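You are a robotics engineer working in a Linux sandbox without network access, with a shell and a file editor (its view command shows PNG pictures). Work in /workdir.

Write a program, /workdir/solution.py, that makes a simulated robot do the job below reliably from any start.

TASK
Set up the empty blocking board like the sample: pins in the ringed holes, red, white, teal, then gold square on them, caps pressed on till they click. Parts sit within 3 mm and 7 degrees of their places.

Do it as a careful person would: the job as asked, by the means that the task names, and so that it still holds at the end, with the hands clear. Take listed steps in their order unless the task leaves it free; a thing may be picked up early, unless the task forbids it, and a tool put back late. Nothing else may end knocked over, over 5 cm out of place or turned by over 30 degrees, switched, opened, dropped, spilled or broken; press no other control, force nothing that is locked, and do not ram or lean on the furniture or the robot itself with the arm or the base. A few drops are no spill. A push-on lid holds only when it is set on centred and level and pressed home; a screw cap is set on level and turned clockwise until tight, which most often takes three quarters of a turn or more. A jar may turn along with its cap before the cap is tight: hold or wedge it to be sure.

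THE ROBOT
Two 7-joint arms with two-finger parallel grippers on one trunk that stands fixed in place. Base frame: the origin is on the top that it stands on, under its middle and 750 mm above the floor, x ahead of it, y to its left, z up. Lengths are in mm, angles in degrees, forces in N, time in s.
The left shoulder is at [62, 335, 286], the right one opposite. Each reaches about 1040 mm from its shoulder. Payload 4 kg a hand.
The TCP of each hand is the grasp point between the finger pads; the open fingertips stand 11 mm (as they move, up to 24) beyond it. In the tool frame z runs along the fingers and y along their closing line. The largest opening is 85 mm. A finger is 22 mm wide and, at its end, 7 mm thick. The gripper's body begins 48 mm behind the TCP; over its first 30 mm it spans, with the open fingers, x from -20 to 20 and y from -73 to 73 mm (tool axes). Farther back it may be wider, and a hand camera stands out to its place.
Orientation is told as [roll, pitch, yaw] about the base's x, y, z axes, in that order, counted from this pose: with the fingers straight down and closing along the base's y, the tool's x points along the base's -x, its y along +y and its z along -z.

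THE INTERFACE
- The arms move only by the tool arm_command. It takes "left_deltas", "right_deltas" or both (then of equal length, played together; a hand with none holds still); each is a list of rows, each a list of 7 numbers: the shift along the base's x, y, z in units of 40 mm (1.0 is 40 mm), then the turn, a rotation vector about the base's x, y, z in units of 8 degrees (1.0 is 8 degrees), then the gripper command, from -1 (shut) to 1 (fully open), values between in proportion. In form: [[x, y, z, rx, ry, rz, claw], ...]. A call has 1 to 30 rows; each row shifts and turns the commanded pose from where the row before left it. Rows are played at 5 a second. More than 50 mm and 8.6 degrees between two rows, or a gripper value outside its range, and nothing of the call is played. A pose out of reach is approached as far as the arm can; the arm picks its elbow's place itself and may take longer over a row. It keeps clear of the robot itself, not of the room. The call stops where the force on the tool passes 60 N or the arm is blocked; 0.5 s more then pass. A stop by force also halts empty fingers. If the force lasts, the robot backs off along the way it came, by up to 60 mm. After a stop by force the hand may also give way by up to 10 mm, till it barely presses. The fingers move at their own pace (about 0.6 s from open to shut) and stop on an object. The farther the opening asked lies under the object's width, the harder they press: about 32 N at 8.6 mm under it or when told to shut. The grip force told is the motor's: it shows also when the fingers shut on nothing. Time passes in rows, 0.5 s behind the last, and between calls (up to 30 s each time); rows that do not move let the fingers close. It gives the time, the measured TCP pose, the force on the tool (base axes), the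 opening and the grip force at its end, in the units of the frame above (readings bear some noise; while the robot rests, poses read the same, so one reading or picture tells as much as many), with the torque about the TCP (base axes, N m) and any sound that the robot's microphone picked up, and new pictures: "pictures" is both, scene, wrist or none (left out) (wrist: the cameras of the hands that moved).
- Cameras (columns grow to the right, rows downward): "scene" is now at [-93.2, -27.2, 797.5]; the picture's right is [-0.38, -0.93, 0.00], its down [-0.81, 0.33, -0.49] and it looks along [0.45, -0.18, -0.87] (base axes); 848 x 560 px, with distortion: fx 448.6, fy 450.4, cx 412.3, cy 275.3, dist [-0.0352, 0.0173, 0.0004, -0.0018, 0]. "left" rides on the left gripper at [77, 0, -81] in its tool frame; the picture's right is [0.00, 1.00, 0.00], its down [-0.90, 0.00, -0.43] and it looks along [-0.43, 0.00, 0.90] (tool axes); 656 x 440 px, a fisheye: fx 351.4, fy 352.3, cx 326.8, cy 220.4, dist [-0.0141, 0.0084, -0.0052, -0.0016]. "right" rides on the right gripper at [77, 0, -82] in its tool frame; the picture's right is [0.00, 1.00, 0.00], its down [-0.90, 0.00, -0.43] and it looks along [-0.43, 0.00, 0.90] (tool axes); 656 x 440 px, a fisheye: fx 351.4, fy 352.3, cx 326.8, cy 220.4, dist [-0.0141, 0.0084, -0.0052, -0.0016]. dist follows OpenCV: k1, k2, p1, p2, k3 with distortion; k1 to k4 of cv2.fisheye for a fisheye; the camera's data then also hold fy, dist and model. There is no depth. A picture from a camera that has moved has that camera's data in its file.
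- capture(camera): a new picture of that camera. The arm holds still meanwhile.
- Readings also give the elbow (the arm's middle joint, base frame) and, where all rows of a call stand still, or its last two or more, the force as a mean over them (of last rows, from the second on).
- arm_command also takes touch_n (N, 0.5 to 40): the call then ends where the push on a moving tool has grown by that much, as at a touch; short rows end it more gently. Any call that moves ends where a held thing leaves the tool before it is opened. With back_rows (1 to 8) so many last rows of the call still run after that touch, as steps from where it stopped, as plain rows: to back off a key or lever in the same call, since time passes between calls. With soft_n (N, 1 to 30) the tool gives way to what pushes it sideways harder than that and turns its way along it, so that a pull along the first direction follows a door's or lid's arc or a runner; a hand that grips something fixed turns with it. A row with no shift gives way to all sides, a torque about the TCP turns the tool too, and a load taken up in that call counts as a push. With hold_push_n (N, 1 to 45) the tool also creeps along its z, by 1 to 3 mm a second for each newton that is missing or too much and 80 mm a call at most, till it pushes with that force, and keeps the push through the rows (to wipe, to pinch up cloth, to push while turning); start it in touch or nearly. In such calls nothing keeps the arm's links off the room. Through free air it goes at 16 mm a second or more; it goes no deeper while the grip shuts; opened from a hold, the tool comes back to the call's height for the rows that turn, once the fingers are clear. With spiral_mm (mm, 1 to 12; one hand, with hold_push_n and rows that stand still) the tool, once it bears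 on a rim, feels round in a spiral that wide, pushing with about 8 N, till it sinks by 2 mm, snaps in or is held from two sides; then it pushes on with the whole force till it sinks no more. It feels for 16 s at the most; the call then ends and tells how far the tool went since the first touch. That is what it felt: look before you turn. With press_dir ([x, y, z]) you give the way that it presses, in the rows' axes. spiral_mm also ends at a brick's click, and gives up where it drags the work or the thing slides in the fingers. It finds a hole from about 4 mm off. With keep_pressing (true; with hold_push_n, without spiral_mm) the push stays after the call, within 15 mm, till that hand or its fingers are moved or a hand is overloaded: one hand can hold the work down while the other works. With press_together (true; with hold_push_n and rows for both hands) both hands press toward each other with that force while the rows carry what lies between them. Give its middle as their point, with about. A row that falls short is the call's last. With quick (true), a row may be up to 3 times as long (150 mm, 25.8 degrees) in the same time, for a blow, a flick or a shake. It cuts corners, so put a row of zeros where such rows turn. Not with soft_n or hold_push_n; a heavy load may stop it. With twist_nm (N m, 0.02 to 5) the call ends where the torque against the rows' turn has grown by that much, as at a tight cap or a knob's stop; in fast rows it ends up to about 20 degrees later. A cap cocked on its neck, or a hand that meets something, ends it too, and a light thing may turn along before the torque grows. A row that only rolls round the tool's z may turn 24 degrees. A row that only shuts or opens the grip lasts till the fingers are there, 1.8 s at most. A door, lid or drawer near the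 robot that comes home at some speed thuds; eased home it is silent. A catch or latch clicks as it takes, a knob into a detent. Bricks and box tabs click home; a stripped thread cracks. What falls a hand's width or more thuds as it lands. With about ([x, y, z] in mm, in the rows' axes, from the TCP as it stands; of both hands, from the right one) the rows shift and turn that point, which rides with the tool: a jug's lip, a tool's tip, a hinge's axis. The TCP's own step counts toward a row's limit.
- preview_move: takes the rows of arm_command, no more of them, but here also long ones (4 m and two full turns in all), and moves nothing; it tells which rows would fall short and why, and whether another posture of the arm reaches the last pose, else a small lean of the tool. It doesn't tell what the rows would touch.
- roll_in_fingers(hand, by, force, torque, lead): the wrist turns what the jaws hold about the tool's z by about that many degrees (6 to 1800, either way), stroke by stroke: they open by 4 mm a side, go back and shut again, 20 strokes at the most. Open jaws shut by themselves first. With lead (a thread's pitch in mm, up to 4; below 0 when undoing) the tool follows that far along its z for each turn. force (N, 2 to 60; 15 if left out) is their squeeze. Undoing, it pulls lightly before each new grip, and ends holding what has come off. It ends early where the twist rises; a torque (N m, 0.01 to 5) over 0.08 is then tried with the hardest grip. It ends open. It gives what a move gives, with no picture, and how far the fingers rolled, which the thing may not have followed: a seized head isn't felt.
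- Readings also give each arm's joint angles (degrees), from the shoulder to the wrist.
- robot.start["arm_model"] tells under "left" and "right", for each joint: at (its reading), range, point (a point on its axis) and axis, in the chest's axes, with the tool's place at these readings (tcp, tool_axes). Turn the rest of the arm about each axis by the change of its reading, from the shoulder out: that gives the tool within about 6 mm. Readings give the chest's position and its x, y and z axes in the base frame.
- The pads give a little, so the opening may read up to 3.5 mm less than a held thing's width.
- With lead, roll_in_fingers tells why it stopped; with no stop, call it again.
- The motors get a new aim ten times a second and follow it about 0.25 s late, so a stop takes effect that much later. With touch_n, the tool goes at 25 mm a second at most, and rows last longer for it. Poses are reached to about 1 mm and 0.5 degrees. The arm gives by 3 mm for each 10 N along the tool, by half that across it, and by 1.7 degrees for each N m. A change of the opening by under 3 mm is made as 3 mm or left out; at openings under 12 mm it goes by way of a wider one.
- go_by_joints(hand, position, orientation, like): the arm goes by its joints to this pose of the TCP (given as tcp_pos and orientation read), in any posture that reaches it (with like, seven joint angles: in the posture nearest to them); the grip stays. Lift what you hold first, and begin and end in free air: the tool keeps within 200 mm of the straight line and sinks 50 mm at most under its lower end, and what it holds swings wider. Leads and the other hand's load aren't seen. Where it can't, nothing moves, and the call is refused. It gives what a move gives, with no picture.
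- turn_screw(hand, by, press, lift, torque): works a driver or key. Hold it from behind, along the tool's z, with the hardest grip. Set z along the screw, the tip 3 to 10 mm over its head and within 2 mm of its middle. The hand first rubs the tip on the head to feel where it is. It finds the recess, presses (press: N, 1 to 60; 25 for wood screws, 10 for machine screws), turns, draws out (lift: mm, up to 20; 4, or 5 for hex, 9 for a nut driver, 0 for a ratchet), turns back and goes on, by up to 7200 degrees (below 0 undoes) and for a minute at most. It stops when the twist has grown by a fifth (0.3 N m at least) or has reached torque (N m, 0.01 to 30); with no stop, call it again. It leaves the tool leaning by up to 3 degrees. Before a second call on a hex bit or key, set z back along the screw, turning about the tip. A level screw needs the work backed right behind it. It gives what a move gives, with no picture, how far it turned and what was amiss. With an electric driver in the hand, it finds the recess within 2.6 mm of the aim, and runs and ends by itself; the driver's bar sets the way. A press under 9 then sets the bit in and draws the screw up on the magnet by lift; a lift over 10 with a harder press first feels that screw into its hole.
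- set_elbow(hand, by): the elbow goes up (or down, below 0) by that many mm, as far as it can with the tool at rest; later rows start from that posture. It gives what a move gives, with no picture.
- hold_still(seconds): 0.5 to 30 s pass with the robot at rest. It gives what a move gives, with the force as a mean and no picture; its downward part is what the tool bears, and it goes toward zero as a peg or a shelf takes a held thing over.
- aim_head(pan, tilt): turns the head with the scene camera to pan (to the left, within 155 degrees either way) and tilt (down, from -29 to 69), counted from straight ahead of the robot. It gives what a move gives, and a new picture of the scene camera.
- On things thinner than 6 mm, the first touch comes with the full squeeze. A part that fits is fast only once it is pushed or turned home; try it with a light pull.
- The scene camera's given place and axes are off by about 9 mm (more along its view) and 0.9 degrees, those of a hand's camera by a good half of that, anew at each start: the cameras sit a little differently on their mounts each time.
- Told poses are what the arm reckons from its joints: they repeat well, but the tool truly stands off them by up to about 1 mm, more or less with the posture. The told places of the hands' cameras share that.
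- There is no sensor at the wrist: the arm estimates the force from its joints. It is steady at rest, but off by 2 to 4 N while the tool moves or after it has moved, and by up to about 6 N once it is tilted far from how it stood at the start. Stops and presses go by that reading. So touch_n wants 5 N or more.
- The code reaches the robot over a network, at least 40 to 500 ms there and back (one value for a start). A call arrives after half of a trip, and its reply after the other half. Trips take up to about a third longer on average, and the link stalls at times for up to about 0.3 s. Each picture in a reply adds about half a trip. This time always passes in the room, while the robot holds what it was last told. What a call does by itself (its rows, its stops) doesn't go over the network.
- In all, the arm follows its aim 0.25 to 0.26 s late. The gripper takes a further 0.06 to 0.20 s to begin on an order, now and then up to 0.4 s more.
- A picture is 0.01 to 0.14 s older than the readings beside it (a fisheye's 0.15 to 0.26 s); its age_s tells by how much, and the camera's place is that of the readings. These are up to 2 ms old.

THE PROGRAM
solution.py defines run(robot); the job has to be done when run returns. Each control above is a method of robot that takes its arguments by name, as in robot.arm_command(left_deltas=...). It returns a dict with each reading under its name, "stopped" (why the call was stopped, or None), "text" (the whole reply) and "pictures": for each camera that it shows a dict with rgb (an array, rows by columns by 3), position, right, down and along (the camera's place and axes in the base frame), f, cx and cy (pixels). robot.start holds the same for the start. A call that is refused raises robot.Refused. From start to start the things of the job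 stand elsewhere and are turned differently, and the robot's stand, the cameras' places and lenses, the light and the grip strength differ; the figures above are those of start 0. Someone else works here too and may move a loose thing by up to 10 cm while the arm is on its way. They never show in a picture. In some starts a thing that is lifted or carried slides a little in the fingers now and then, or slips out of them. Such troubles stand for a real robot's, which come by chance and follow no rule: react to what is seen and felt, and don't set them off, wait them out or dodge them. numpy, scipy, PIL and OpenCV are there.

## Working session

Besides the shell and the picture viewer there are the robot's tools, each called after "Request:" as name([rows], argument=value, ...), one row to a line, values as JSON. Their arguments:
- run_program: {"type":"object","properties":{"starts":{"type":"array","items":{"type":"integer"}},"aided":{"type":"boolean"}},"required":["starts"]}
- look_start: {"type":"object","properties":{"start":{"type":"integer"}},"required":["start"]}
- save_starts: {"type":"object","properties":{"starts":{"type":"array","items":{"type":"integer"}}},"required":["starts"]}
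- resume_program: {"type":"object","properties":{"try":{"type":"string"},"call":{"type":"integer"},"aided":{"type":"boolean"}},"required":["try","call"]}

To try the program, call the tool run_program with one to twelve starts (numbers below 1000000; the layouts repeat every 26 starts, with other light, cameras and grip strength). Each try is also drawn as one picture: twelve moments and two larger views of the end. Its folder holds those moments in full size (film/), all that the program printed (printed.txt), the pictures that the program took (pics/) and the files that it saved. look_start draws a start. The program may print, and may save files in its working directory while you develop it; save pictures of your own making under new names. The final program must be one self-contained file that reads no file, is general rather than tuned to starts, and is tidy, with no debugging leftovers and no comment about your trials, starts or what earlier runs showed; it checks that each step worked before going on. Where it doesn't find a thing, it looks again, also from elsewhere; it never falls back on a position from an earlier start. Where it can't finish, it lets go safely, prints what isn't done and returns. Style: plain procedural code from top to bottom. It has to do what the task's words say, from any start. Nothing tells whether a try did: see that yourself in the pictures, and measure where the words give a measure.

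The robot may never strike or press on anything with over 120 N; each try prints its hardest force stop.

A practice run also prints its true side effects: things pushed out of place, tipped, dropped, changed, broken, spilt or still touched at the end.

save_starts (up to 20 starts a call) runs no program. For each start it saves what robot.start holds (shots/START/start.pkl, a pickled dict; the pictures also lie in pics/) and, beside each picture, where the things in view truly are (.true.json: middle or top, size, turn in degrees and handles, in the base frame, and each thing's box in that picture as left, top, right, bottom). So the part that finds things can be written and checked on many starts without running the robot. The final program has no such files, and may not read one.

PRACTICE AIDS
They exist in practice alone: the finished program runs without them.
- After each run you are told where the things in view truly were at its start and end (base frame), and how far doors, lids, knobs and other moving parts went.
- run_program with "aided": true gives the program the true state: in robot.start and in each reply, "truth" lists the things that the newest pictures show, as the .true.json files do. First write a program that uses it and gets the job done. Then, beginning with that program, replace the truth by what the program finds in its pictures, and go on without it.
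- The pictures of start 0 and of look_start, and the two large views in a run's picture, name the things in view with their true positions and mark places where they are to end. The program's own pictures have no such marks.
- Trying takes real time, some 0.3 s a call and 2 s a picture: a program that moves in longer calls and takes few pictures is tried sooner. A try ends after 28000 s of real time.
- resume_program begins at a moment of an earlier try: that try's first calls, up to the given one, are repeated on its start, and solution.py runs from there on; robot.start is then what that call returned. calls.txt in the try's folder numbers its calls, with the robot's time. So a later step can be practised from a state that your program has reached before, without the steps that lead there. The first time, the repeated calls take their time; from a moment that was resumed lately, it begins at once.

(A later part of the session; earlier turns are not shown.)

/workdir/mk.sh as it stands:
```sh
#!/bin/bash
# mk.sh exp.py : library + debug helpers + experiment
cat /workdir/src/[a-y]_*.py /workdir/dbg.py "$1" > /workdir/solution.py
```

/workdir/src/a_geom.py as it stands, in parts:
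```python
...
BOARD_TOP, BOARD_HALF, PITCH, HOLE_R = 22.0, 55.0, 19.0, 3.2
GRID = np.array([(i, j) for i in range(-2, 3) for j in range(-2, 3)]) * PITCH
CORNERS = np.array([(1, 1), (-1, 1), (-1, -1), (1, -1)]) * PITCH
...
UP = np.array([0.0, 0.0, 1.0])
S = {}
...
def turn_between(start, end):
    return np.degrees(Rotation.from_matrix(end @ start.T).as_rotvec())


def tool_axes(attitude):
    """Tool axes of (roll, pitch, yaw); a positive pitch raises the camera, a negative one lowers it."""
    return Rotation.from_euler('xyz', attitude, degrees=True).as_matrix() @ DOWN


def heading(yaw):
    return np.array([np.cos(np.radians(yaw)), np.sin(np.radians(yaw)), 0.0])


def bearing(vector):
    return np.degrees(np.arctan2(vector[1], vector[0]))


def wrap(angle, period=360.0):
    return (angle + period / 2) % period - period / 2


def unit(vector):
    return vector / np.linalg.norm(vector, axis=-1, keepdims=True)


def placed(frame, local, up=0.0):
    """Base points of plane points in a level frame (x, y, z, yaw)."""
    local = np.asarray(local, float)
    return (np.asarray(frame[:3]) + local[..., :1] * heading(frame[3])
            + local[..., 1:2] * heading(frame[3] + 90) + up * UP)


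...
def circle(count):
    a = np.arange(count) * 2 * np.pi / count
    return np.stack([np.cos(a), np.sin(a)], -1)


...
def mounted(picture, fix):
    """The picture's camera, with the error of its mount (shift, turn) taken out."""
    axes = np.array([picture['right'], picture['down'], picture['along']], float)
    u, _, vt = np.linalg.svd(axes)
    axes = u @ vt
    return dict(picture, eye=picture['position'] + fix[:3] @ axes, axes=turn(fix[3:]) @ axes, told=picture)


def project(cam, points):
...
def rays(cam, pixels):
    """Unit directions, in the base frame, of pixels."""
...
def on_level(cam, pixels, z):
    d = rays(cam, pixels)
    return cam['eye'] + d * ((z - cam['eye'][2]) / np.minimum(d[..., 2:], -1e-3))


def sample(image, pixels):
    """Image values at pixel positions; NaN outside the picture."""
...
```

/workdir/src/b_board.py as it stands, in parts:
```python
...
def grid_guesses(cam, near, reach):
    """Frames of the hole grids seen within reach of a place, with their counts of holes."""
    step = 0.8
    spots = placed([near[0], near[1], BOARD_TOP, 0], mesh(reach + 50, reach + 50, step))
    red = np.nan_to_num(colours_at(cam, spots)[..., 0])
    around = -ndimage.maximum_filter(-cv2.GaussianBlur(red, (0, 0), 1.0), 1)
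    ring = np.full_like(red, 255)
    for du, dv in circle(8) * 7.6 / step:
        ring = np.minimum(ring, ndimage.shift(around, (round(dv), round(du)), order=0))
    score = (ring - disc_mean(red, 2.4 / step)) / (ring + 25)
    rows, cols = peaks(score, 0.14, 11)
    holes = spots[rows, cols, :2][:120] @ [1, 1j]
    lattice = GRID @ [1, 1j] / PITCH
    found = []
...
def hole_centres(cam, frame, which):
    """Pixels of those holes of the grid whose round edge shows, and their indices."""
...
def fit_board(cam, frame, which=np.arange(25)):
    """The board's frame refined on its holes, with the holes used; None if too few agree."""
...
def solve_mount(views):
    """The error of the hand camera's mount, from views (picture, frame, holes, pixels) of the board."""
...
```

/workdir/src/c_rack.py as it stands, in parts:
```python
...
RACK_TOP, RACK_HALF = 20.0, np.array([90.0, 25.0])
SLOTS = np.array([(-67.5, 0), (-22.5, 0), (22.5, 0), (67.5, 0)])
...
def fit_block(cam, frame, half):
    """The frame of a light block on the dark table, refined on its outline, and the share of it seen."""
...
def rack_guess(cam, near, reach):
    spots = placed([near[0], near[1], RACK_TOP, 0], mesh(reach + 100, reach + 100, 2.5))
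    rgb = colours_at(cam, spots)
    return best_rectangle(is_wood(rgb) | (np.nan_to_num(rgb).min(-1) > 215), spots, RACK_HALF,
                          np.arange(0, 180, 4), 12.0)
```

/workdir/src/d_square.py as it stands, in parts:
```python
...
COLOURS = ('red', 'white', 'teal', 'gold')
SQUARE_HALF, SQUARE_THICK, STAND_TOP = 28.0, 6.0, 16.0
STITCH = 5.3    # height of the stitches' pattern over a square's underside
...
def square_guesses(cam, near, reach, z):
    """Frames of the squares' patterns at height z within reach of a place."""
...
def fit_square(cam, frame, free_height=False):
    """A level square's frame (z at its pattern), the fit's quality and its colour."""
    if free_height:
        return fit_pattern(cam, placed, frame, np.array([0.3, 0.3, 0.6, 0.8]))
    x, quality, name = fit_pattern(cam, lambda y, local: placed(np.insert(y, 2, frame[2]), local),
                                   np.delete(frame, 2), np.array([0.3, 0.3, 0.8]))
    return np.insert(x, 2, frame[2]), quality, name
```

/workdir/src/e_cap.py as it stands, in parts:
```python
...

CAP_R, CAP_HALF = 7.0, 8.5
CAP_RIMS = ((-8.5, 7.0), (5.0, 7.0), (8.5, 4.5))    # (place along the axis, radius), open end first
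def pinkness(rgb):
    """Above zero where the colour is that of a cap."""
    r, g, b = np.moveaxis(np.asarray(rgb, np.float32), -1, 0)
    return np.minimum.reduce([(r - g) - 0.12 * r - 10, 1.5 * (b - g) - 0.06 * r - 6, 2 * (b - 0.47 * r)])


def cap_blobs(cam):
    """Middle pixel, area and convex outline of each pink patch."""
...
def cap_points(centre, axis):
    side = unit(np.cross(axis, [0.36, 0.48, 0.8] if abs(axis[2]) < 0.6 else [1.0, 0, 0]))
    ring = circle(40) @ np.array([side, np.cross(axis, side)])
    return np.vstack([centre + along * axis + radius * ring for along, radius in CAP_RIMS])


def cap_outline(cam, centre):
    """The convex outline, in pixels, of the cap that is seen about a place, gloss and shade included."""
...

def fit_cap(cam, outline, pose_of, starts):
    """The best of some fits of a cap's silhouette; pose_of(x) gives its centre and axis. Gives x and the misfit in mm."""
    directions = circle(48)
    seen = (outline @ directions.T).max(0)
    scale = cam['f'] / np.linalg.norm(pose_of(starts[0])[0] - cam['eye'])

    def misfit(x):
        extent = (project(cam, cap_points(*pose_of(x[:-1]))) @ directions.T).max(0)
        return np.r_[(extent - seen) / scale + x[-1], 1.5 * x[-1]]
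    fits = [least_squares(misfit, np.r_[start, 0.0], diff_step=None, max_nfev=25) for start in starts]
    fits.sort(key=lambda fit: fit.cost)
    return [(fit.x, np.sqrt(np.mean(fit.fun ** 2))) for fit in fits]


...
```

View /tmp/b.png

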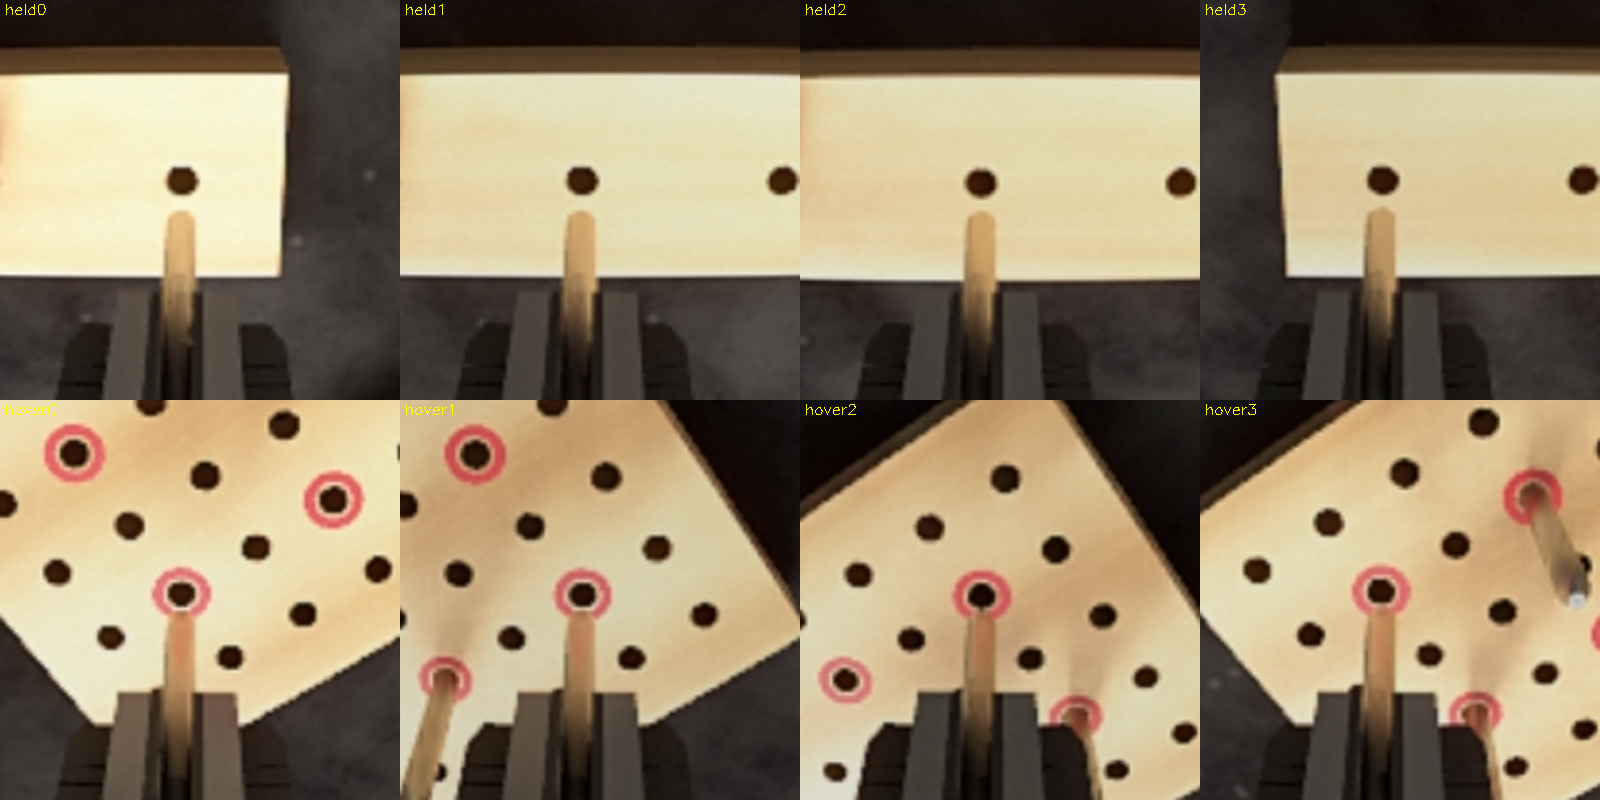

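View /tmp/a.png

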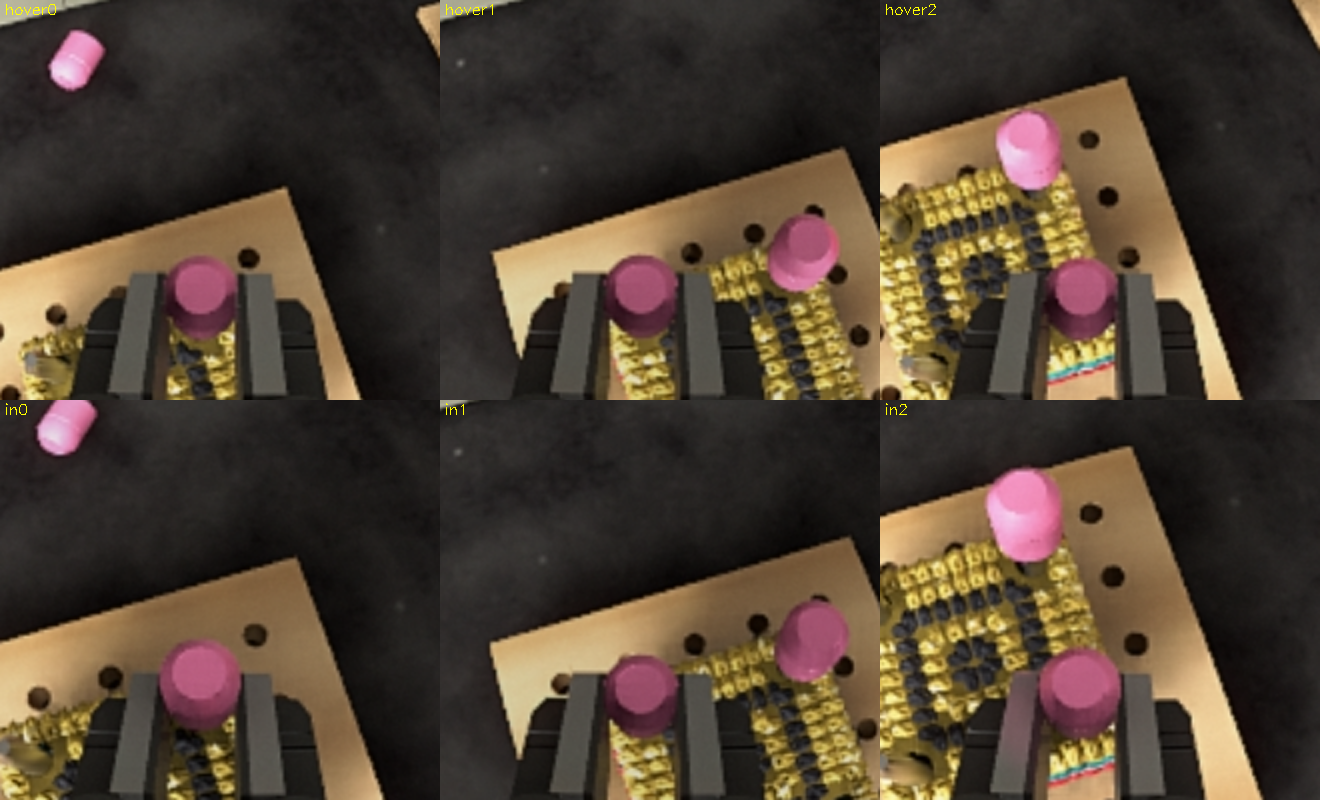

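```bash
cd /workdir && mkdir -p old && cp -r src old/src_v0 && cp dbg.py old/ && cat > src/m_motion.py <<'EOF'


# ------------------------------------------------------------------ motion

SHOULDER, WRIST = np.array([62.0, -335.0, 286.0]), 310.0
EYE, SIGHT = np.array([77.0, 0.0, -82.0]), np.array([-0.43, 0.0, 0.9])
TALLEST = 80.0
HANG = {None: 25.0, 'pin': 68.0, 'square': 32.0, 'cap': 28.0}    # how far hand and load reach under the TCP


class Missed(Exception):
    """A step did not come out as it should."""


def stance(yaw, pitch=0.0, roll=0.0):
    """An attitude, with its yaw inside the span that the wrist turns through."""
    return np.array([roll, pitch, (yaw - 10.0) % 360 + 10.0])


def azimuth(place):
    return bearing(place[:2] - SHOULDER[:2])


def strain(place, attitude):
    """How far the wrist is turned from the middle of its span, 1 at its ends."""
    return abs(attitude[2] - azimuth(place) - 180) / 180


def within_reach(place, attitude):
    return 265 < np.linalg.norm(place - WRIST * tool_axes(attitude)[:, 2] - SHOULDER) < 724


def heard(reply):
    """Keep a reply's readings."""
    roll, pitch, yaw = reply['right_orientation']
    meant = S['aim'][1][2]
    S['at'] = np.array(reply['right_tcp_pos'], float)
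    S['attitude'] = np.array([roll, pitch, meant + wrap(yaw - meant)])
    S['axes'] = tool_axes(S['attitude'])
    S['width'] = reply['right_gripper_width']
    S['sounds'] += reply.get('heard') or ''
    return reply


def forget_aim():
    S['aim'] = (S['at'], S['attitude'])


def rows_between(start, end, claw, pace, spin):
    shift, swing = end[0] - start[0], end[1] - start[1]
    span = np.hypot(swing[1], abs(swing[0]) + abs(swing[2]))
    count = int(max(np.ceil(np.linalg.norm(shift) / pace), np.ceil(span / spin)))
    axes = [tool_axes(start[1] + swing * k / max(count, 1)) for k in range(count + 1)]
    return [[*map(float, shift / count / 40), *map(float, turn_between(a, b) / 8), claw]
            for a, b in zip(axes, axes[1:])]


def rows_through(poses, pace, spin):
    return [row for a, b in zip(poses, poses[1:]) for row in rows_between(a, b, S['claw'], pace, spin)]


def still(count):
    return [[0.0] * 6 + [S['claw']]] * count


def play(rows, **options):
    """Play rows on the working arm; gives why it stopped, or None."""
    for first in range(0, len(rows), 30):
        reply = heard(S['robot'].arm_command(right_deltas=rows[first:first + 30], **options))
        if reply['stopped']:
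            forget_aim()
            return reply['stopped']
    return None


def path(poses, pace=40.0, rest=0):
    """Go through poses (place, attitude), pace mm a row at most, then rest for some rows."""
    rows = rows_through([S['aim']] + poses, pace, 8.2)
    place, attitude = S['aim'] = poses[-1]
    if play(rows + still(rest)):
        raise Missed('the arm was stopped on its way')
    if np.linalg.norm(S['at'] - place) > 7 or np.abs(S['attitude'] - attitude).max() > 4:
        forget_aim()
        raise Missed('the arm fell short')
    if rest >= 2:
        S['aim'] = (place + 0.4 * (S['at'] - place), attitude + 0.4 * (S['attitude'] - attitude))


def move(place, attitude=None, **options):
    path([(np.array(place, float), S['aim'][1] if attitude is None else attitude)], **options)


def feel(place, force, pace):
    """Go straight toward a place; True if the tool met something on the way."""
    start, attitude = S['aim']
    end = S['aim'] = (np.array(place, float), attitude)
    stopped = play(rows_through([(start, attitude), end], pace, 8.2), touch_n=force)
    if stopped and 'as much as was asked' in stopped:
        way = unit(end[0] - start)
        S['aim'] = (start + way * ((S['at'] - start) @ way), attitude)
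    return stopped is not None


def clear_height():
    """The TCP's height at which the hand and its load pass over everything."""
    return TALLEST + 10 + HANG[S['held']]


def rise(pace=20.0):
    place = S['aim'][0]
    move([place[0], place[1], max(place[2], clear_height())], pace=pace)


def route(start, end):
    """Poses that lead up, across and down to a pose, as low as the arm's reach allows."""
    for extra in (0, 40, 80, 140, 0):
        a, b = [(np.r_[place[:2], max(place[2], clear_height() + extra)], attitude) for place, attitude in (start, end)]
        if all(within_reach(a[0] + t * (b[0] - a[0]), a[1] + t * (b[1] - a[1])) for t in np.linspace(0, 1, 15)):
            break
    return [a, b, end]


def travel(place, attitude, rest=3):
    path(route(S['aim'], (place, attitude)), rest=rest)


def reachable(poses):
    """Whether the arm can go on to these poses, one after the other."""
    stops = [S['aim']]
    for pose in poses:
        stops += route(stops[-1], pose)
    pace, spin = 150.0, 30.0
    while len(rows_through(stops, pace, spin)) > 30:
        pace, spin = 1.3 * pace, 1.3 * spin
    reply = S['robot'].preview_move(right_deltas=rows_through(stops, pace, spin))
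    return 'would fall short' not in reply['text']


def best_plan(plans):
    """The cheapest of some plans (cost, poses, ...) whose poses the arm reaches."""
    plans = [plan for plan in plans if all(within_reach(*pose) for pose in plan[1])]
    for plan in sorted(plans, key=lambda plan: plan[0])[:12]:
        if reachable(plan[1]):
            return plan[1:]
    raise Missed('no way was found to reach the place')


def take_posture():
    """Bring the working arm, by its joints, over the table with its elbow up and its wrist in mid span."""
    heard(S['robot'].go_by_joints(hand='right', position=[460.0, -230.0, 280.0], orientation=[0.0, 0.0, 180.0],
                                  like=[15.0, 25.0, 0.0, 90.0, 0.0, 65.0, 0.0]))
    S['attitude'] = stance(S['attitude'][2], S['attitude'][1], S['attitude'][0])
    forget_aim()


def set_opening(opening):
    """The opening that the fingers take along with the next rows."""
    S['claw'] = float(np.clip(opening / 42.5 - 1, -1, 1))


def grip(opening):
    set_opening(opening)
    play(still(1))


def tip_reach(opening):
    """How far the fingertips stand beyond the TCP."""
    return np.sqrt(57.5 ** 2 - (opening / 2 - 5.7) ** 2) - 33.0


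def hold_point(attitude, width, opening, depth):
    """Where in the tool's frame a thing's middle lies if the fingertips reach depth mm below it."""
    up = tool_axes(attitude)[2]
    point = np.array([-11 * np.clip(up[0] / 0.707, -1, 1), 0, tip_reach(width)])
    lowest = tip_reach(width) * up[2] - 11 * abs(up[0]) - (opening / 2 + 7) * abs(up[1])
    way = up * [1, 0, 1]
    return point + way * (lowest + depth - point @ up) / (way @ up)


def holding_at(middle, attitude, point):
    """The pose that has a point of the tool's frame at a place."""
    return np.asarray(middle[:3], float) - tool_axes(attitude) @ point, attitude


def raised(pose, by):
    return pose[0] + by * UP, pose[1]
EOF
cat > src/n_look.py <<'EOF'


# ------------------------------------------------------------ looking round

LOOKOUTS = ((430, -200, 180), (540, -20, 215), (330, -330, 130), (620, -250, 160), (360, 20, 260))


def look():
    """A picture of the hand camera, with its mount's error taken out."""
    return mounted(S['robot'].capture(camera='right')['pictures']['right'], S['fix'])


def viewpoint(target, attitude, height):
    """The pose at a height from which the hand camera has the target in the middle of its picture."""
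    eye, sight = np.array([EYE, SIGHT]) @ tool_axes(attitude).T
    return np.asarray(target[:3], float) - eye + sight * (height + eye[2] - target[2]) / sight[2], attitude


def look_at(target, yaw, pitch=15.0, height=0.0):
    """A picture of a place, from as near to this attitude and height as is safe and within reach."""
    views = []
    for swing in range(-180, 180, 15):
        for tilt in (0, -15, 15, -30):
            for extra in (0, 50, 110):
                pose = viewpoint(target, stance(yaw + swing, pitch + tilt), max(height, clear_height()) + extra)
                if strain(*pose) < 0.85:
                    views.append((abs(swing) / 30 + abs(tilt) / 8 + extra / 15, [pose]))
    travel(*best_plan(views)[0][0])
    return look()


def lookouts(near=None):
    """Pictures from high up, with the places they show: first of a given place, then of all the table."""
    first = [] if near is None else [(near[0], near[1], azimuth(near) + 180)]
    for x, y, yaw in first + list(LOOKOUTS):
        spot = np.array([x, y, 0.0])
        cam = look_at(spot, yaw, 20.0, 280.0)
        S['views'].append(cam)
        yield cam, spot


def apart(a, b):
    return np.linalg.norm(np.asarray(a)[..., :2] - np.asarray(b)[..., :2], axis=-1)


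def seen_over(cam, point, frame, z):
    """How far from a frame's middle the line of sight to a point passes at height z."""
    if frame is None:
        return np.inf
    return apart(cam['eye'] + (point[:3] - cam['eye']) * (z - cam['eye'][2]) / (point[2] - cam['eye'][2]), frame)


def note_sample(cam):
    """The sample is known by its caps, which stand in a square."""
    tops = np.array([on_level(cam, blob[0], CAP_SEATED) for blob in cap_blobs(cam)]).reshape(-1, 3)
    gaps = apart(tops[:, None], tops[None])
    for row in gaps:
        sides = tops[np.abs(row - 2 * PITCH) < 5]
        if S['sample'] is None and len(sides) == 2 and abs(apart(*sides) - 2.83 * PITCH) < 7:
            S['sample'] = sides.mean(0)


def board_in(cam):
    """The holes of the board that a picture shows, if it stands where it stood; its frame is refined on them."""
    fit = fit_board(cam, S['board'])
    if fit is None or len(fit[1]) < 6 or apart(fit[0], S['board']) > 3 or abs(fit[0][3] - S['board'][3]) > 2.5:
        return None
    for way in np.round(circle(4)):
        beyond = np.r_[placed(fit[0], way * PITCH), fit[0][3]]
        if len(hole_centres(cam, beyond, np.nonzero(GRID @ way > PITCH)[0])[0]) >= 2:
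            return None
    S['board'] = fit[0]
    return fit[1]


def find_board():
    """Find the board to be set up: at first the one with all its holes open, later the one near its old place."""
    known = S['board']
    for cam, spot in lookouts(known):
        note_sample(cam)
        for count, frame in grid_guesses(cam, spot, 230):
            if known is None and count < 22 or known is not None and apart(frame, known) > 160:
                continue
            frame[:3] = cam['eye'] + (frame[:3] - cam['eye']) * (BOARD_TOP - cam['eye'][2]) / (frame[2] - cam['eye'][2])
            if seen_over(cam, frame, S['sample'], BOARD_TOP) < 70:
                continue
            close = look_at(frame, S['aim'][1][2], 15.0)
            for _, guess in grid_guesses(close, frame, 30)[:1]:
                fit = fit_board(close, guess)
                if fit is not None and np.ptp(GRID[fit[1]], axis=0).min() == 4 * PITCH:
                    S['board'] = fit[0]
                    if known is not None:
                        S['board'][3] = known[3] + wrap(fit[0][3] - known[3], 90)
                    return
    raise Missed('the board was not found')


def calibrate():
    """Find the error of the hand camera's mount from views of the empty board."""
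    find_board()
    views, side = [], azimuth(S['board'])
    for yaw, pitch, height in ((180, 0, 105), (265, 30, 105), (265, -12, 190), (180, 25, 220), (95, 42, 105), (95, -15, 105)):
        travel(*viewpoint(S['board'], stance(side + yaw, pitch), height), rest=4)
        cam = look()
        for _, guess in grid_guesses(cam, S['board'], 20)[:1]:
            fit = fit_board(cam, guess)
            if fit is not None and len(fit[1]) >= 12:
                views.append((cam['told'], *fit))
    if len(views) < 5:
        raise Missed('the board did not show in enough views')
    fix, board, misfit = solve_mount(views)
    if misfit > 1.5:
        raise Missed('the views of the board disagree')
    S.update(fix=fix, board=board, views=[mounted(cam['told'], fix) for cam in S['views']])


def find_rack():
    """A close picture of the rack, whose frame is refined on it."""
    known = S['rack']
    for frame in rack_candidates(known):
        cam = look_at(frame, frame[3] % 180 + 90, 5.0)
        for again in (False, True):
            if again:
                frame = rack_guess(cam, frame, 30)[1]
            frame, share = fit_block(cam, fit_block(cam, frame, RACK_HALF)[0], RACK_HALF)
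            if share > 0.8:
                if known is not None:
                    frame[3] = known[3] + wrap(frame[3] - known[3], 180)
                S['rack'] = frame
                return cam
    raise Missed('the rack was not found')


def rack_candidates(known):
    if known is not None:
        yield known
    for cam, spot in lookouts(known):
        score, frame = rack_guess(cam, spot, 230)
        if score > 0.6:
            yield frame
EOF
cat > src/p_pins.py <<'EOF'


# ------------------------------------------------------------ setting pins

PIN_LENGTH, PIN_IN_RACK, PIN_FOOT = 64.0, 4.0, 6.0
PIN_TOP = PIN_FOOT + PIN_LENGTH
RINGED = [int(np.argmin(apart(GRID, corner))) for corner in CORNERS]


def still_held():
    """Whether the jaws still hold what they took."""
    least, most = {'pin': (3.5, 9.0), 'square': (50.0, 62.0), 'cap': (11.0, 19.0), None: (1, 0)}[S['held']]
    if not least < S['width'] < most:
        S['held'] = None
    return S['held'] is not None


def check_held():
    thing = S['held']
    if not still_held():
        S['lost'] = S['at']
        raise Missed(f'the {thing} is not in the hand')


def take_pin():
    set_opening(30)
    find_rack()
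    slot = S['slots'][0]
    foot = np.r_[placed(S['rack'], SLOTS[slot])[:2], PIN_IN_RACK]
    pose = foot + 66 * UP, stance(S['rack'][3] % 180 + 90)
    travel(*raised(pose, 28))
    if feel(pose[0], 8, 7):
        raise Missed('the fingers met something over the pin')
    grip(0)
    S.update(held='pin', point=(foot - S['at']) @ S['axes'], slots=S['slots'][1:] + [slot])
    if not still_held():
        grip(30)
        raise Missed('there was no pin in that place of the rack')
    S['slots'].remove(slot)
    move(pose[0] + 24 * UP, pace=8)


def set_pin():
    if not still_held():
        take_pin()
    attitude = S['aim'][1].round() * [0, 0, 1]
    for _ in range(3):
        travel(*holding_at(np.r_[S['board'][:2] + 25 * heading(attitude[2])[:2], PIN_TOP + 12], attitude, S['point']))
        cam = look()
        check_held()
        holes = board_in(cam)
        if holes is not None:
            break
        find_board()
    free = [hole for hole in S['ringed'] if holes is not None and hole in holes]
    if not free:
        raise Missed('no open ringed hole was seen')
    hole = max(free, key=lambda k: placed(S['board'], GRID[k]) @ heading(attitude[2]))
    mouth = holding_at(placed(S['board'], GRID[hole]), attitude, S['point'])
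    path([raised(mouth, PIN_TOP + 12 - BOARD_TOP), raised(mouth, 6)], pace=20, rest=3)
    touched = feel(mouth[0] - 22 * UP, 6, 2.5)
    depth = mouth[0][2] - S['at'][2]
    check_held()
    if not touched or depth < 11:
        raise Missed('the pin did not go into its hole')
    grip(20)
    S['held'] = None
    S['ringed'].remove(hole)
    rise()
EOF
cat > src/q_squares.py <<'EOF'


# ---------------------------------------------------------- laying squares

def stack_height(level):
    """The height of the underside of the square at this level of the stack."""
    return BOARD_TOP + level * SQUARE_THICK


def square_candidates(colour):
    if colour in S['squares']:
        yield S['squares'][colour]
    for cam, spot in lookouts(S['squares'].get(colour)):
        found = []
        for guess in square_guesses(cam, spot, 230, STAND_TOP + STITCH):
            if min(seen_over(cam, guess, frame, stack_height(3)) for frame in (S['sample'], S['board'])) > 40:
                frame, quality, name = fit_square(cam, guess)
                if quality > 0.35:
                    S['squares'][name] = frame
                    found += [frame] * (name == colour)
        yield from found


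def find_square(colour):
    """The frame of a loose square, at the height of its underside."""
    for guess in square_candidates(colour):
        cam = look_at(guess, S['aim'][1][2], 20.0)
        frame, quality, name = fit_square(cam, guess, True)
        if quality > 0.55 and name == colour and frame[2] < stack_height(2):
            for floor in (0.0, STAND_TOP):
                if abs(frame[2] - STITCH - floor) < 4:
                    frame = fit_square(cam, np.r_[frame[:2], floor + STITCH, frame[3]])[0]
            S['squares'][colour] = frame
            return frame - [0, 0, STITCH, 0]
    raise Missed(f'the {colour} square was not found')


def board_view(attitude, point):
    """The pose from which the camera sees the board past a held square."""
    place, _ = holding_at(np.r_[S['board'][:2], PIN_TOP + 16], attitude, point)
    return place + (45 + attitude[1]) * heading(attitude[2]), attitude


def take_square(colour, level):
    set_opening(68)
    square = find_square(colour)
    plans = []
    for pitch in (20, 10, 28, 36, 44, 0):
        for k in range(4):
            attitude = stance(square[3] + 90 * k, pitch)
            point = hold_point(attitude, 2 * SQUARE_HALF, 68, 2.0) + 3 * tool_axes(attitude)[2] * -1
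            pick = holding_at(square, attitude, point)
            for j in range(4):
                over = stance(S['board'][3] + 90 * j, pitch)
                end = holding_at(np.r_[S['board'][:2], stack_height(level)], over, point)
                cost = abs(pitch - 20) / 10 + 3 * strain(*pick) ** 2 + 5 * strain(*end) ** 2 + abs(over[2] - attitude[2]) / 120
                plans.append((cost, [pick, board_view(over, point), end]))
    pick, _, end = best_plan(plans)[0]
    travel(*raised(pick, 22))
    frame, quality, name = fit_square(look(), square + [0, 0, STITCH, 0])
    if quality < 0.35 or name != colour or apart(frame, square) > 4:
        raise Missed(f'the {colour} square no longer lies there')
    if feel(pick[0], 8, 6):
        raise Missed('the fingers met something beside the square')
    grip(0)
    S.update(held='square', point=(square[:3] - S['at']) @ S['axes'], over=end[1])
    check_held()
    move(pick[0] + 20 * UP, pace=10)


def lay_square(level):
    colour = COLOURS[level]
    if not still_held():
        take_square(colour, level)
    for _ in range(3):
        attitude = stance(S['over'][2] + wrap(S['board'][3] - S['over'][2], 90), S['over'][1])
        travel(*board_view(attitude, S['point']))
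        cam = look()
        check_held()
        if board_in(cam) is not None:
            break
        find_board()
    else:
        raise Missed('the board does not show past the square')
    middle = S['at'] + S['axes'] @ S['point']
    seen, quality, _ = fit_square(cam, np.r_[middle + STITCH * UP, S['attitude'][2]], True)
    print('in hand', seen - np.r_[middle + STITCH * UP, S['attitude'][2]], quality)
    attitude = stance(attitude[2] + wrap(S['board'][3] - attitude[2], 90), attitude[1])
    end = holding_at(np.r_[S['board'][:2], stack_height(level)], attitude, S['point'])
    above = PIN_TOP - stack_height(level)
    path([raised(end, above + 16), raised(end, above + 5)], pace=25, rest=3)
    touched = feel(end[0] + (above - 8) * UP, 6, 2.5) or feel(end[0] - 8 * UP, 6, 5)
    left = S['at'][2] - end[0][2]
    check_held()
    if not touched or left > above - 12:
        raise Missed(f'the {colour} square did not go over the pins')
    grip(66)
    S['held'] = None
    rise()
EOF
cat > src/r_caps.py <<'EOF'


# ------------------------------------------------------------ fitting caps

CAP_GRIP, CAP_OPEN = 10.0, 23.0


def hand_points():
    """Points on the outside of the nearly shut hand and its camera, in the tool's frame."""
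    points = []
    for z in np.arange(20, -100, -8.0):
        wide, thick = np.interp(-z, [-24, 27, 70], [21, 45, 67]), np.interp(-z, [0, 30, 70, 90], [12, 22, 24, 45])
        points += [(x, side * wide, z) for x in (-thick, 0, thick) for side in (-1, 1)]
        points += [(side * thick, y * wide, z) for y in (-0.5, 0.5) for side in (-1, 1) if z < 0]
    points += [EYE + [x, y, z] for x in (-22, 0, 22) for y in (-30, -10, 10, 30) for z in (-20, 20)]
    return np.array(points)


def is_table(rgb):
    return (rgb.max(-1) < 125) & (np.ptp(rgb, axis=-1) < 0.2 * rgb.max(-1) + 7)


def crowding(poses):
    """For each pose, how many points of the hand lie where no picture has shown free air."""
    points = np.array([place + hand_points() @ tool_axes(attitude).T for place, attitude in poses])
    taken = points[..., 2] < TALLEST + 4
    known = np.zeros_like(taken)
    for cam in S['views'][-6:]:
        pixels = project(cam, points)
        rgb = sample(cam['rgb'], pixels)
        own = (pixels[..., 1] > 255) & (np.abs(pixels[..., 0] - cam['cx']) < 1.2 * pixels[..., 1] - 230)
        shown = np.isfinite(rgb[..., 0]) & ~own
        known |= shown
        taken &= ~(shown & (is_table(np.nan_to_num(rgb)) | (pinkness(np.nan_to_num(rgb)) > 0)))
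    for frame, half in ((S['rack'], RACK_HALF), (S['board'], np.array([BOARD_HALF] * 2))):
        over = within(frame, points, half + 12)
        taken = np.where(over, within(frame, points, half) & (points[..., 2] < frame[2]), taken & known)
    taken |= within(S['board'], points, np.array([31.0, 31.0])) & (points[..., 2] < TALLEST + 2)
    return taken.sum(-1)


def within(frame, points, half):
    local = (points - frame[:3]) @ np.array([heading(frame[3]), heading(frame[3] + 90)]).T
    return (np.abs(local) < half).all(-1)


def pin_tops():
    return placed(S['board'], CORNERS, PIN_TOP - BOARD_TOP)


def loose_caps(cam):
    """Where a picture shows caps that are not on a pin."""
    spots = []
    for pixel, area, _ in cap_blobs(cam):
        spot = on_level(cam, pixel, CAP_R)
        size = area * (np.linalg.norm(spot - cam['eye']) / cam['f']) ** 2
        if (70 < size < 650 and 150 < apart(spot, SHOULDER) < 830
                and seen_over(cam, spot, S['sample'], CAP_SEATED) > 48
                and seen_over(cam, spot, pin_tops(), CAP_SEATED).min() > 10):
            spots.append(spot)
    return spots


def cap_candidates():
    while S['caps']:
        yield S['caps'].pop(0)
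    for cam, _ in lookouts(S['lost']):
        S['caps'] = sorted(loose_caps(cam), key=lambda spot: apart(spot, S['rack']))
        while S['caps']:
            yield S['caps'].pop(0)


def find_cap():
    """The middle of a loose cap and the way its closed end points."""
    for guess in cap_candidates():
        yaw = azimuth(guess) + 180
        cams, pixels = [], []
        for pitch in (28.0, 0.0):
            cam = look_at(guess, yaw, pitch)
            spots = [spot for spot in loose_caps(cam) if seen_over(cam, spot, guess, guess[2]) < 22]
            if not spots:
                break
            spot = min(spots, key=lambda spot: seen_over(cam, spot, guess, guess[2]))
            cams.append(cam)
            pixels.append(project(cam, spot))
            guess, yaw = on_level(cam, pixels[-1], guess[2]), S['aim'][1][2]
        else:
            S['views'] += cams
            cap = measure_cap(cams, crossing(cams, pixels))
            if cap is not None:
                return cap
    raise Missed('no loose cap was found')


def regrasp_pose(middle, yaw):
    """The pose that takes a lying cap slantwise from behind its closed end, so that a quarter turn stands it up."""
    attitude = stance(yaw + 180, -45)
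    return holding_at(middle, attitude, hold_point(attitude, 2 * CAP_R, CAP_OPEN, 6.0))


def grasp_cap(pose, middle):
    travel(*raised(pose, 20))
    cam = look()
    if not any(seen_over(cam, spot, middle, middle[2]) < 4 for spot in loose_caps(cam)):
        raise Missed('the cap no longer lies there')
    if feel(pose[0], 8, 5):
        raise Missed('the fingers met something beside the cap')
    grip(CAP_GRIP)
    S.update(held='cap', point=(middle - S['at']) @ S['axes'])
    check_held()
    move(pose[0] + 16 * UP, pace=8)


def lay_on_rack(middle, yaw):
    """Move a cap onto the rack, turned so that it can be taken slantwise. Gives its new place."""
    rest = np.r_[S['rack'][:2], RACK_TOP + CAP_R]
    ways = azimuth(rest) + np.array([-110, -125, -95, -140, 110, 125, 95, 140])
    poses = [regrasp_pose(rest, way) for way in ways]
    costs = crowding(poses) + 0.1 * np.arange(len(ways)) + [100 * (not within_reach(*pose)) for pose in poses]
    way = ways[np.argmin(costs)]
    plans = []
    for flip in (0, 180):
        for pitch in (0, 10, -10, 20, -20, 30, -30):
            for roll in (0, 5, -5, 10, -10):
                attitude = stance(yaw + flip, pitch, roll)
                point = hold_point(attitude, 2 * CAP_R, CAP_OPEN, 5.7)
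                pick = holding_at(middle - heading(yaw), attitude, point)
                end = holding_at(rest - heading(way), stance(way + flip, pitch), point)
                plans.append((abs(pitch) / 12 + abs(roll) / 4 + 3 * strain(*pick) ** 4, [pick, raised(pick, 95), end]))
    crowded = crowding([plan[1][0] for plan in plans])
    pick, _, end = best_plan([(cost + count, poses) for (cost, poses), count in zip(plans, crowded)])[0]
    grasp_cap(pick, middle)
    S['over'] = end[1]
    return put_on_rack()


def put_on_rack():
    for _ in range(3):
        rest = np.r_[S['rack'][:2], RACK_TOP + CAP_R]
        end = holding_at(rest, S['over'], S['point'])
        travel(*raised(end, 12))
        cam = look()
        check_held()
        frame, share = fit_block(cam, S['rack'], RACK_HALF)
        print('rack share', share, frame - S['rack'])
        if share > 0.4 and apart(frame, S['rack']) < 8:
            break
        find_rack()
    feel(end[0] - 2 * UP, 5, 2.5)
    grip(CAP_OPEN)
    S['held'] = None
    move(S['aim'][0] + 22 * UP, pace=11)
    return rest


def take_cap():
    """Get a cap into the hand, slantwise."""
    set_opening(CAP_OPEN)
    middle, yaw = find_cap()
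    for _ in range(3):
        middle = lay_on_rack(middle, yaw)
        pose = viewpoint(middle, stance(azimuth(middle) + 70, 15), 62.0)
        path([raised(pose, 8), pose], rest=3)
        cam = look()
        cap = measure_cap([cam], middle)
        if cap is None:
            raise Missed('the cap did not stay on the rack')
        middle, yaw = cap
        pose = regrasp_pose(middle, yaw)
        if within_reach(*pose) and strain(*pose) < 0.85 and crowding([pose])[0] < 2:
            grasp_cap(pose, middle)
            return
    raise Missed('the cap does not lie the right way')


def fit_cap_on_pin(corner):
    if not still_held():
        take_cap()
    for _ in range(3):
        attitude = stance(azimuth(S['board']) + 100, 45)
        place, _ = holding_at(np.r_[S['board'][:2], PIN_TOP + 28], attitude, S['point'])
        travel(place + 40 * heading(attitude[2]), attitude)
        cam = look()
        check_held()
        if board_in(cam) is not None:
            break
        find_board()
    else:
        raise Missed('the board does not show past the cap')
    middle = S['at'] + S['axes'] @ S['point']
    outline = cap_outline(cam, middle)
    if outline is not None:
        fit = fit_cap([cam], [outline], lambda x: (np.r_[x[:2], middle[2]], UP), [middle[:2]])
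        print('in hand', fit[0][0][:2] - middle[:2], fit[0][0][2:], fit[0][1])
    end = holding_at(np.r_[pin_tops()[corner][:2], CAP_SEATED], attitude, S['point'])
    path([raised(end, 28), raised(end, 13)], pace=20, rest=3)
    S['sounds'] = ''
    touched = feel(end[0] - 5 * UP, 6, 1.5)
    left = S['at'][2] - end[0][2]
    print('left', left, touched, S['sounds'])
    check_held()
    if not touched or left > 4:
        raise Missed('the cap did not go onto its pin')
    S['clicked'][corner] = 'snap' in S['sounds']
    grip(CAP_OPEN)
    S['held'] = None
    rise()


def press_cap(corner):
    """Press a cap home with the shut fingertips."""
    set_opening(0)
    top = np.r_[pin_tops()[corner][:2], CAP_SEATED + CAP_HALF + tip_reach(0)]
    travel(top + 8 * UP, stance(azimuth(top) + 120), rest=1)
    for force in (10, 20, 32):
        S['sounds'] = ''
        touched = feel(top - (6 + 0.4 * force) * UP, force, 1.2)
        S['clicked'][corner] |= 'snap' in S['sounds']
        print('press', force, touched, S['at'][2] - top[2], S['sounds'])
        if S['clicked'][corner] or not touched:
            break
    rise()
    if not S['clicked'][corner]:
        raise Missed('a cap did not click')
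EOF
cat > src/s_run.py <<'EOF'


# ----------------------------------------------------------------- the job

def park_other_arm(robot):
    place, attitude = np.array(robot.start['left_tcp_pos'], float), np.array(robot.start['left_orientation'], float)
    swing = -bearing(place - SHOULDER * [1, -1, 1])
    end = np.array([420.0, 335.0, 340.0]), attitude + [0, 0, swing]
    robot.arm_command(left_deltas=rows_between((place, attitude), end, 1.0, 40.0, 8.0))


def persist(step, *details):
    """Do a step, and again after each miss."""
    for left in range(5, -1, -1):
        try:
            return step(*details)
        except Missed as miss:
            if not left:
                raise
            print(f'Trying again: {miss}.')
            rise()


def run(robot):
    S.update(robot=robot, fix=np.zeros(6), claw=1.0, aim=(np.zeros(3), np.zeros(3)), sounds='', held=None, lost=None,
             board=None, rack=None, sample=None, views=[], slots=[0, 1, 2, 3], ringed=list(RINGED), squares={},
             caps=[], clicked=[False] * 4)
    note_sample(mounted(robot.start['pictures']['scene'], S['fix']))
    park_other_arm(robot)
    take_posture()
    persist(calibrate)
    for _ in range(4):
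        persist(set_pin)
    for level in range(4):
        persist(lay_square, level)
    for corner in range(4):
        persist(fit_cap_on_pin, corner)
    for corner in range(4):
        persist(press_cap, corner)
    look_at(S['board'], S['aim'][1][2], 20.0, 160.0)
EOF
python3 - <<'EOF'
import re
s=open('/workdir/src/e_cap.py').read()
i=s.index('def fit_cap(')
s=s[:i]+'''def fit_cap(cams, outlines, pose_of, starts):
    """Fits of a cap to its outlines, the best first; pose_of(x) gives its middle and axis. Each is x and a misfit in mm."""
    directions = circle(48)
    seen = [(outline @ directions.T).max(0) for outline in outlines]
    scales = [cam['f'] / np.linalg.norm(pose_of(starts[0])[0] - cam['eye']) for cam in cams]

    def misfit(x):
        points = cap_points(*pose_of(x[:-1]))
        return np.concatenate([((project(cam, points) @ directions.T).max(0) - extent) / scale + x[-1]
                               for cam, extent, scale in zip(cams, seen, scales)] + [1.5 * x[-1:]])
    fits = [least_squares(misfit, np.r_[start, 0.0], max_nfev=20) for start in starts]
    return sorted([(fit.x, np.sqrt(np.mean(fit.fun ** 2))) for fit in fits], key=lambda fit: fit[1])


def crossing(cams, pixels):
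    """The point nearest to the lines of sight through these pixels."""
    across = [np.eye(3) - np.outer(*[rays(cam, pixel)] * 2) for cam, pixel in zip(cams, pixels)]
    return np.linalg.solve(sum(across), sum(a @ cam['eye'] for a, cam in zip(across, cams)))


def measure_cap(cams, near):
    """The middle of a lying cap and the way its closed end points; None if the pictures don't show one there."""
    outlines = [cap_outline(cam, near) for cam in cams]
    if any(outline is None for outline in outlines):
        return None
    z = min((CAP_R, RACK_TOP + CAP_R), key=lambda level: abs(level - near[2]))
    z = z if abs(z - near[2]) < 5 else near[2]
    fits = fit_cap(cams, outlines, lambda x: (np.r_[x[:2], z], heading(x[2])),
                   [np.r_[near[:2], yaw] for yaw in range(0, 360, 60)])
    x, misfit = fits[0]
    print('cap', near, x, [round(float(f[1]), 2) for f in fits])
    return (np.r_[x[:2], z], x[2]) if misfit < 0.9 else None
'''
s=s.replace("CAP_R, CAP_HALF = 7.0, 8.5","CAP_R, CAP_HALF, CAP_SEATED = 7.0, 8.5, 69.5")
open('/workdir/src/e_cap.py','w').write(s)
s=open('/workdir/src/b_board.py').read()
s=s.replace("around = -ndimage.maximum_filter(-cv2.GaussianBlur(red, (0, 0), 1.0), 1)","around = cv2.GaussianBlur(red, (0, 0), 1.0)")
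open('/workdir/src/b_board.py','w').write(s)
EOF
cat > dbg.py <<'EOF'


import pickle, time, sys, traceback
np.set_printoptions(precision=2, suppress=True, linewidth=170)
LOG = []
class Logged:
    def __init__(self, robot):
        self.r = robot; self.start = robot.start; self.Refused = robot.Refused; self.n = 0
    def __getattr__(self, name):
        def call(**kw):
            who = [f.name for f in traceback.extract_stack()[:-1] if f.name not in ('call', 'play', 'path', 'move', 'run', '<module>', 'persist', 'inner')][-3:]
            r = getattr(self.r, name)(**kw); self.n += 1
            e = dict(n=self.n, name=name, who=who, reply={k: v for k, v in r.items() if k not in ('pictures',)}, fix=S.get('fix'), at=S.get('at'), axes=S.get('axes'),
                     state={k: (np.array(v) if isinstance(v, np.ndarray) else v) for k, v in S.items() if k in ('board', 'rack', 'held', 'point', 'sample', 'aim')})
            if r.get('pictures'):
                e['pics'] = {c: dict(p, rgb=cv2.imencode('.png', p['rgb'])[1]) for c, p in r['pictures'].items()}
            LOG.append(e)
            if name == 'preview_move':
                if 'would fall short' in r['text']: print('  #%d preview' % self.n, '/'.join(who), r['text'][:260].replace('\n', ' '))
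            elif name == 'capture':
                print('  #%d capture' % self.n, '/'.join(who))
            elif 'right_tcp_pos' in r:
                print('  #%d' % self.n, '/'.join(who), 't', r['time_s'], r['right_tcp_pos'], r['right_orientation'], 'F', r['right_force'], 'w', r['right_gripper_width'], r['right_grasp_force'],
                      'J', [round(j) for j in r['right_joint angles']], (r['stopped'] or '')[:90], r.get('heard') or '')
            return r
        return call
def dump():
    pickle.dump(LOG, open('log.pkl', 'wb'))
def logged(job):
    def inner(robot):
        t = time.time()
        try:
            job(Logged(robot))
        except Exception:
            traceback.print_exc(file=sys.stdout)
        finally:
            dump(); print('real', round(time.time() - t), 'fix', S.get('fix'), 'board', S.get('board'))
    return inner
EOF
cat > full.py <<'EOF'
run = logged(run)
EOF
./mk.sh full.py && python3 -c "import solution"
```

```text
(no output)
```

Request:
run_program(starts=[3], aided=true)

```text
start 3: the program ran to its end; ended at 121 s after 72 calls; force stops 0; side effects: block pin is still touched; picture: runs/011_start3/film.png
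truly, at the start (base frame, mm): blocking board middle [385.0, -194.0, 11.0], turned -42.0 degrees; blocking pin middle [541.0, -97.0, 36.0], turned 61.0 degrees; blocking pin middle [563.0, -58.0, 36.0], turned 61.0 degrees; blocking pin middle [585.0, -19.0, 36.0], turned 61.0 degrees; blocking pin middle [607.0, 20.0, 36.0], turned 61.0 degrees; granny square middle [192.0, -369.0, 19.0], turned 59.0 degrees; granny square middle [315.0, -337.0, 19.0], turned 59.0 degrees; granny square middle [269.0, -415.0, 19.0], turned 59.0 degrees; granny square middle [238.0, -291.0, 19.0], turned 59.0 degrees; pin cap middle [414.0, 80.0, 7.0], turned -179.0 degrees; pin cap middle [709.0, 74.0, 7.0], turned 86.0 degrees; pin cap middle [284.0, -32.0, 7.0], turned 40.0 degrees; pin cap middle [418.0, -93.0, 7.0], turned -55.0 degrees; rubber stamp middle [382.0, 28.0, 39.0], turned 45.0 degrees; pin rack middle [574.0, -39.0, 10.0], turned 61.0 degrees; kitchen scale tare button middle [559.0, 197.0, 19.0], slid to -0.0 (shut 0.0, open 2.0)
truly, at the end (base frame, mm): blocking board middle [385.0, -194.0, 11.0], turned -42.0 degrees; blocking pin middle [358.0, -196.0, 38.0], turned 60.0 degrees; blocking pin middle [384.0, -168.0, 54.0], turned 35.0 degrees; blocking pin middle [583.0, -22.0, 36.0], turned 61.0 degrees; blocking pin middle [606.0, 18.0, 36.0], turned 61.0 degrees; granny square middle [192.0, -369.0, 19.0], turned 59.0 degrees; granny square middle [315.0, -337.0, 19.0], turned 59.0 degrees; granny square middle [269.0, -415.0, 19.0], turned 59.0 degrees; granny square middle [238.0, -291.0, 19.0], turned 59.0 degrees; pin cap middle [414.0, 80.0, 7.0], turned -179.0 degrees; pin cap middle [709.0, 74.0, 7.0], turned 86.0 degrees; pin cap middle [284.0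, -32.0, 7.0], turned 40.0 degrees; pin cap middle [418.0, -93.0, 7.0], turned -55.0 degrees; zero key middle [260.0, -72.0, 25.0], slid to -0.0 (shut 0.0, open 2.0); count key middle [232.0, -100.0, 25.0], slid to -0.0 (shut 0.0, open 2.0); row counter middle [233.0, -78.0, 12.0], turned 45.0 degrees
truly, parts that move: kitchen scale tare button slides from 0 (shut) to 2 (open) mm: -0 at the start, -0 to -0 on the way, -0 at the end; zero key slides from 0 (shut) to 2 (open) mm: -0 at the start, -0 to -0 on the way, -0 at the end; count key slides from 0 (shut) to 2 (open) mm: -0 at the start, -0 to -0 on the way, -0 at the end
-55]  
  #60 capture _run_code/set_pin/look
  #61 _run_module_as_main/_run_code/set_pin t 104.5 [381.5, -167.8, 94.3] [0.1, 0.0, 151.9] F [-1.6, -1.0, -0.7] w 6.0 26.7 J [25, 26, -2, 120, 2, 34, -56]  
  #62 _run_code/set_pin/feel t 106.3 [381.6, -168.2, 87.4] [0.1, -0.1, 151.9] F [-1.8, -1.2, -0.6] w 6.0 26.4 J [25, 27, -2, 120, 2, 33, -56] stopped in row 6 (right hand): the force on the tool changed by as much as was asked; the  
Trying again: the pin did not go into its hole.
  #63 _run_module_as_main/_run_code/rise t 107.7 [381.5, -168.2, 158.6] [0.0, 0.0, 151.9] F [-1.8, 0.5, -1.8] w 6.0 25.8 J [24, 18, -2, 115, 1, 46, -56]  
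  #64 _run_code/set_pin/travel t 109.3 [361.6, -183.2, 148.2] [0.1, 0.0, 151.9] F [-1.6, 0.3, -2.0] w 6.0 26.0 J [24, 17, -2, 120, 1, 43, -55]  
  #65 capture _run_code/set_pin/look
  #66 _run_module_as_main/_run_code/set_pin t 111.8 [381.5, -168.2, 94.6] [0.1, 0.0, 151.9] F [0.5, -1.0, -2.3] w 6.0 26.7 J [25, 26, -2, 120, 2, 34, -56]  
  #67 _run_code/set_pin/feel t 113.5 [381.1, -168.1, 87.4] [0.1, -0.1, 151.9] F [-0.3, -1.5, -2.4] w 6.0 26.0 J [25, 27, -2, 120, 2, 33, -56] stopped in row 6 (right hand): the force on the tool changed by as much as was asked; the  
Trying again: the pin did not go into its hole.
  #68 _run_module_as_main/_run_code/rise t 114.9 [381.4, -168.5, 158.1] [0.0, 0.0, 151.9] F [-1.1, 0.9, -3.4] w 6.0 26.5 J [25, 18, -2, 115, 1, 46, -56]  
  #69 _run_code/set_pin/travel t 116.5 [361.6, -183.4, 148.1] [0.1, 0.0, 151.9] F [-1.5, 0.5, -1.0] w 6.0 26.1 J [24, 17, -2, 120, 1, 43, -55]  
  #70 capture _run_code/set_pin/look
  #71 _run_module_as_main/_run_code/set_pin t 119.0 [381.7, -168.0, 94.4] [0.1, 0.0, 151.9] F [-0.2, 0.4, -0.8] w 6.0 26.5 J [25, 26, -2, 120, 1, 34, -56]  
  #72 _run_code/set_pin/feel t 120.7 [381.3, -167.9, 87.7] [0.1, -0.1, 151.9] F [0.3, -0.2, 0.7] w 6.0 25.8 J [25, 27, -2, 120, 1, 33, -56] stopped in row 5 (right hand): the force on the tool changed by as much as was asked; the  
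Traceback (most recent call last):
  File "solution.py", line 1269, in inner
    job(Logged(robot))
    ~~~^^^^^^^^^^^^^^^
  File "solution.py", line 1229, in run
    persist(set_pin)
    ~~~~~~~^^^^^^^^^
  File "solution.py", line 1212, in persist
    return step(*details)
  File "solution.py", line 869, in set_pin
    raise Missed('the pin did not go into its hole')
<run_path>.Missed: the pin did not go into its hole
real 208 fix [-0.58  3.16  9.11 -0.56 -0.31  1.36] board [ 383.67 -194.66   22.75  -40.23]
```

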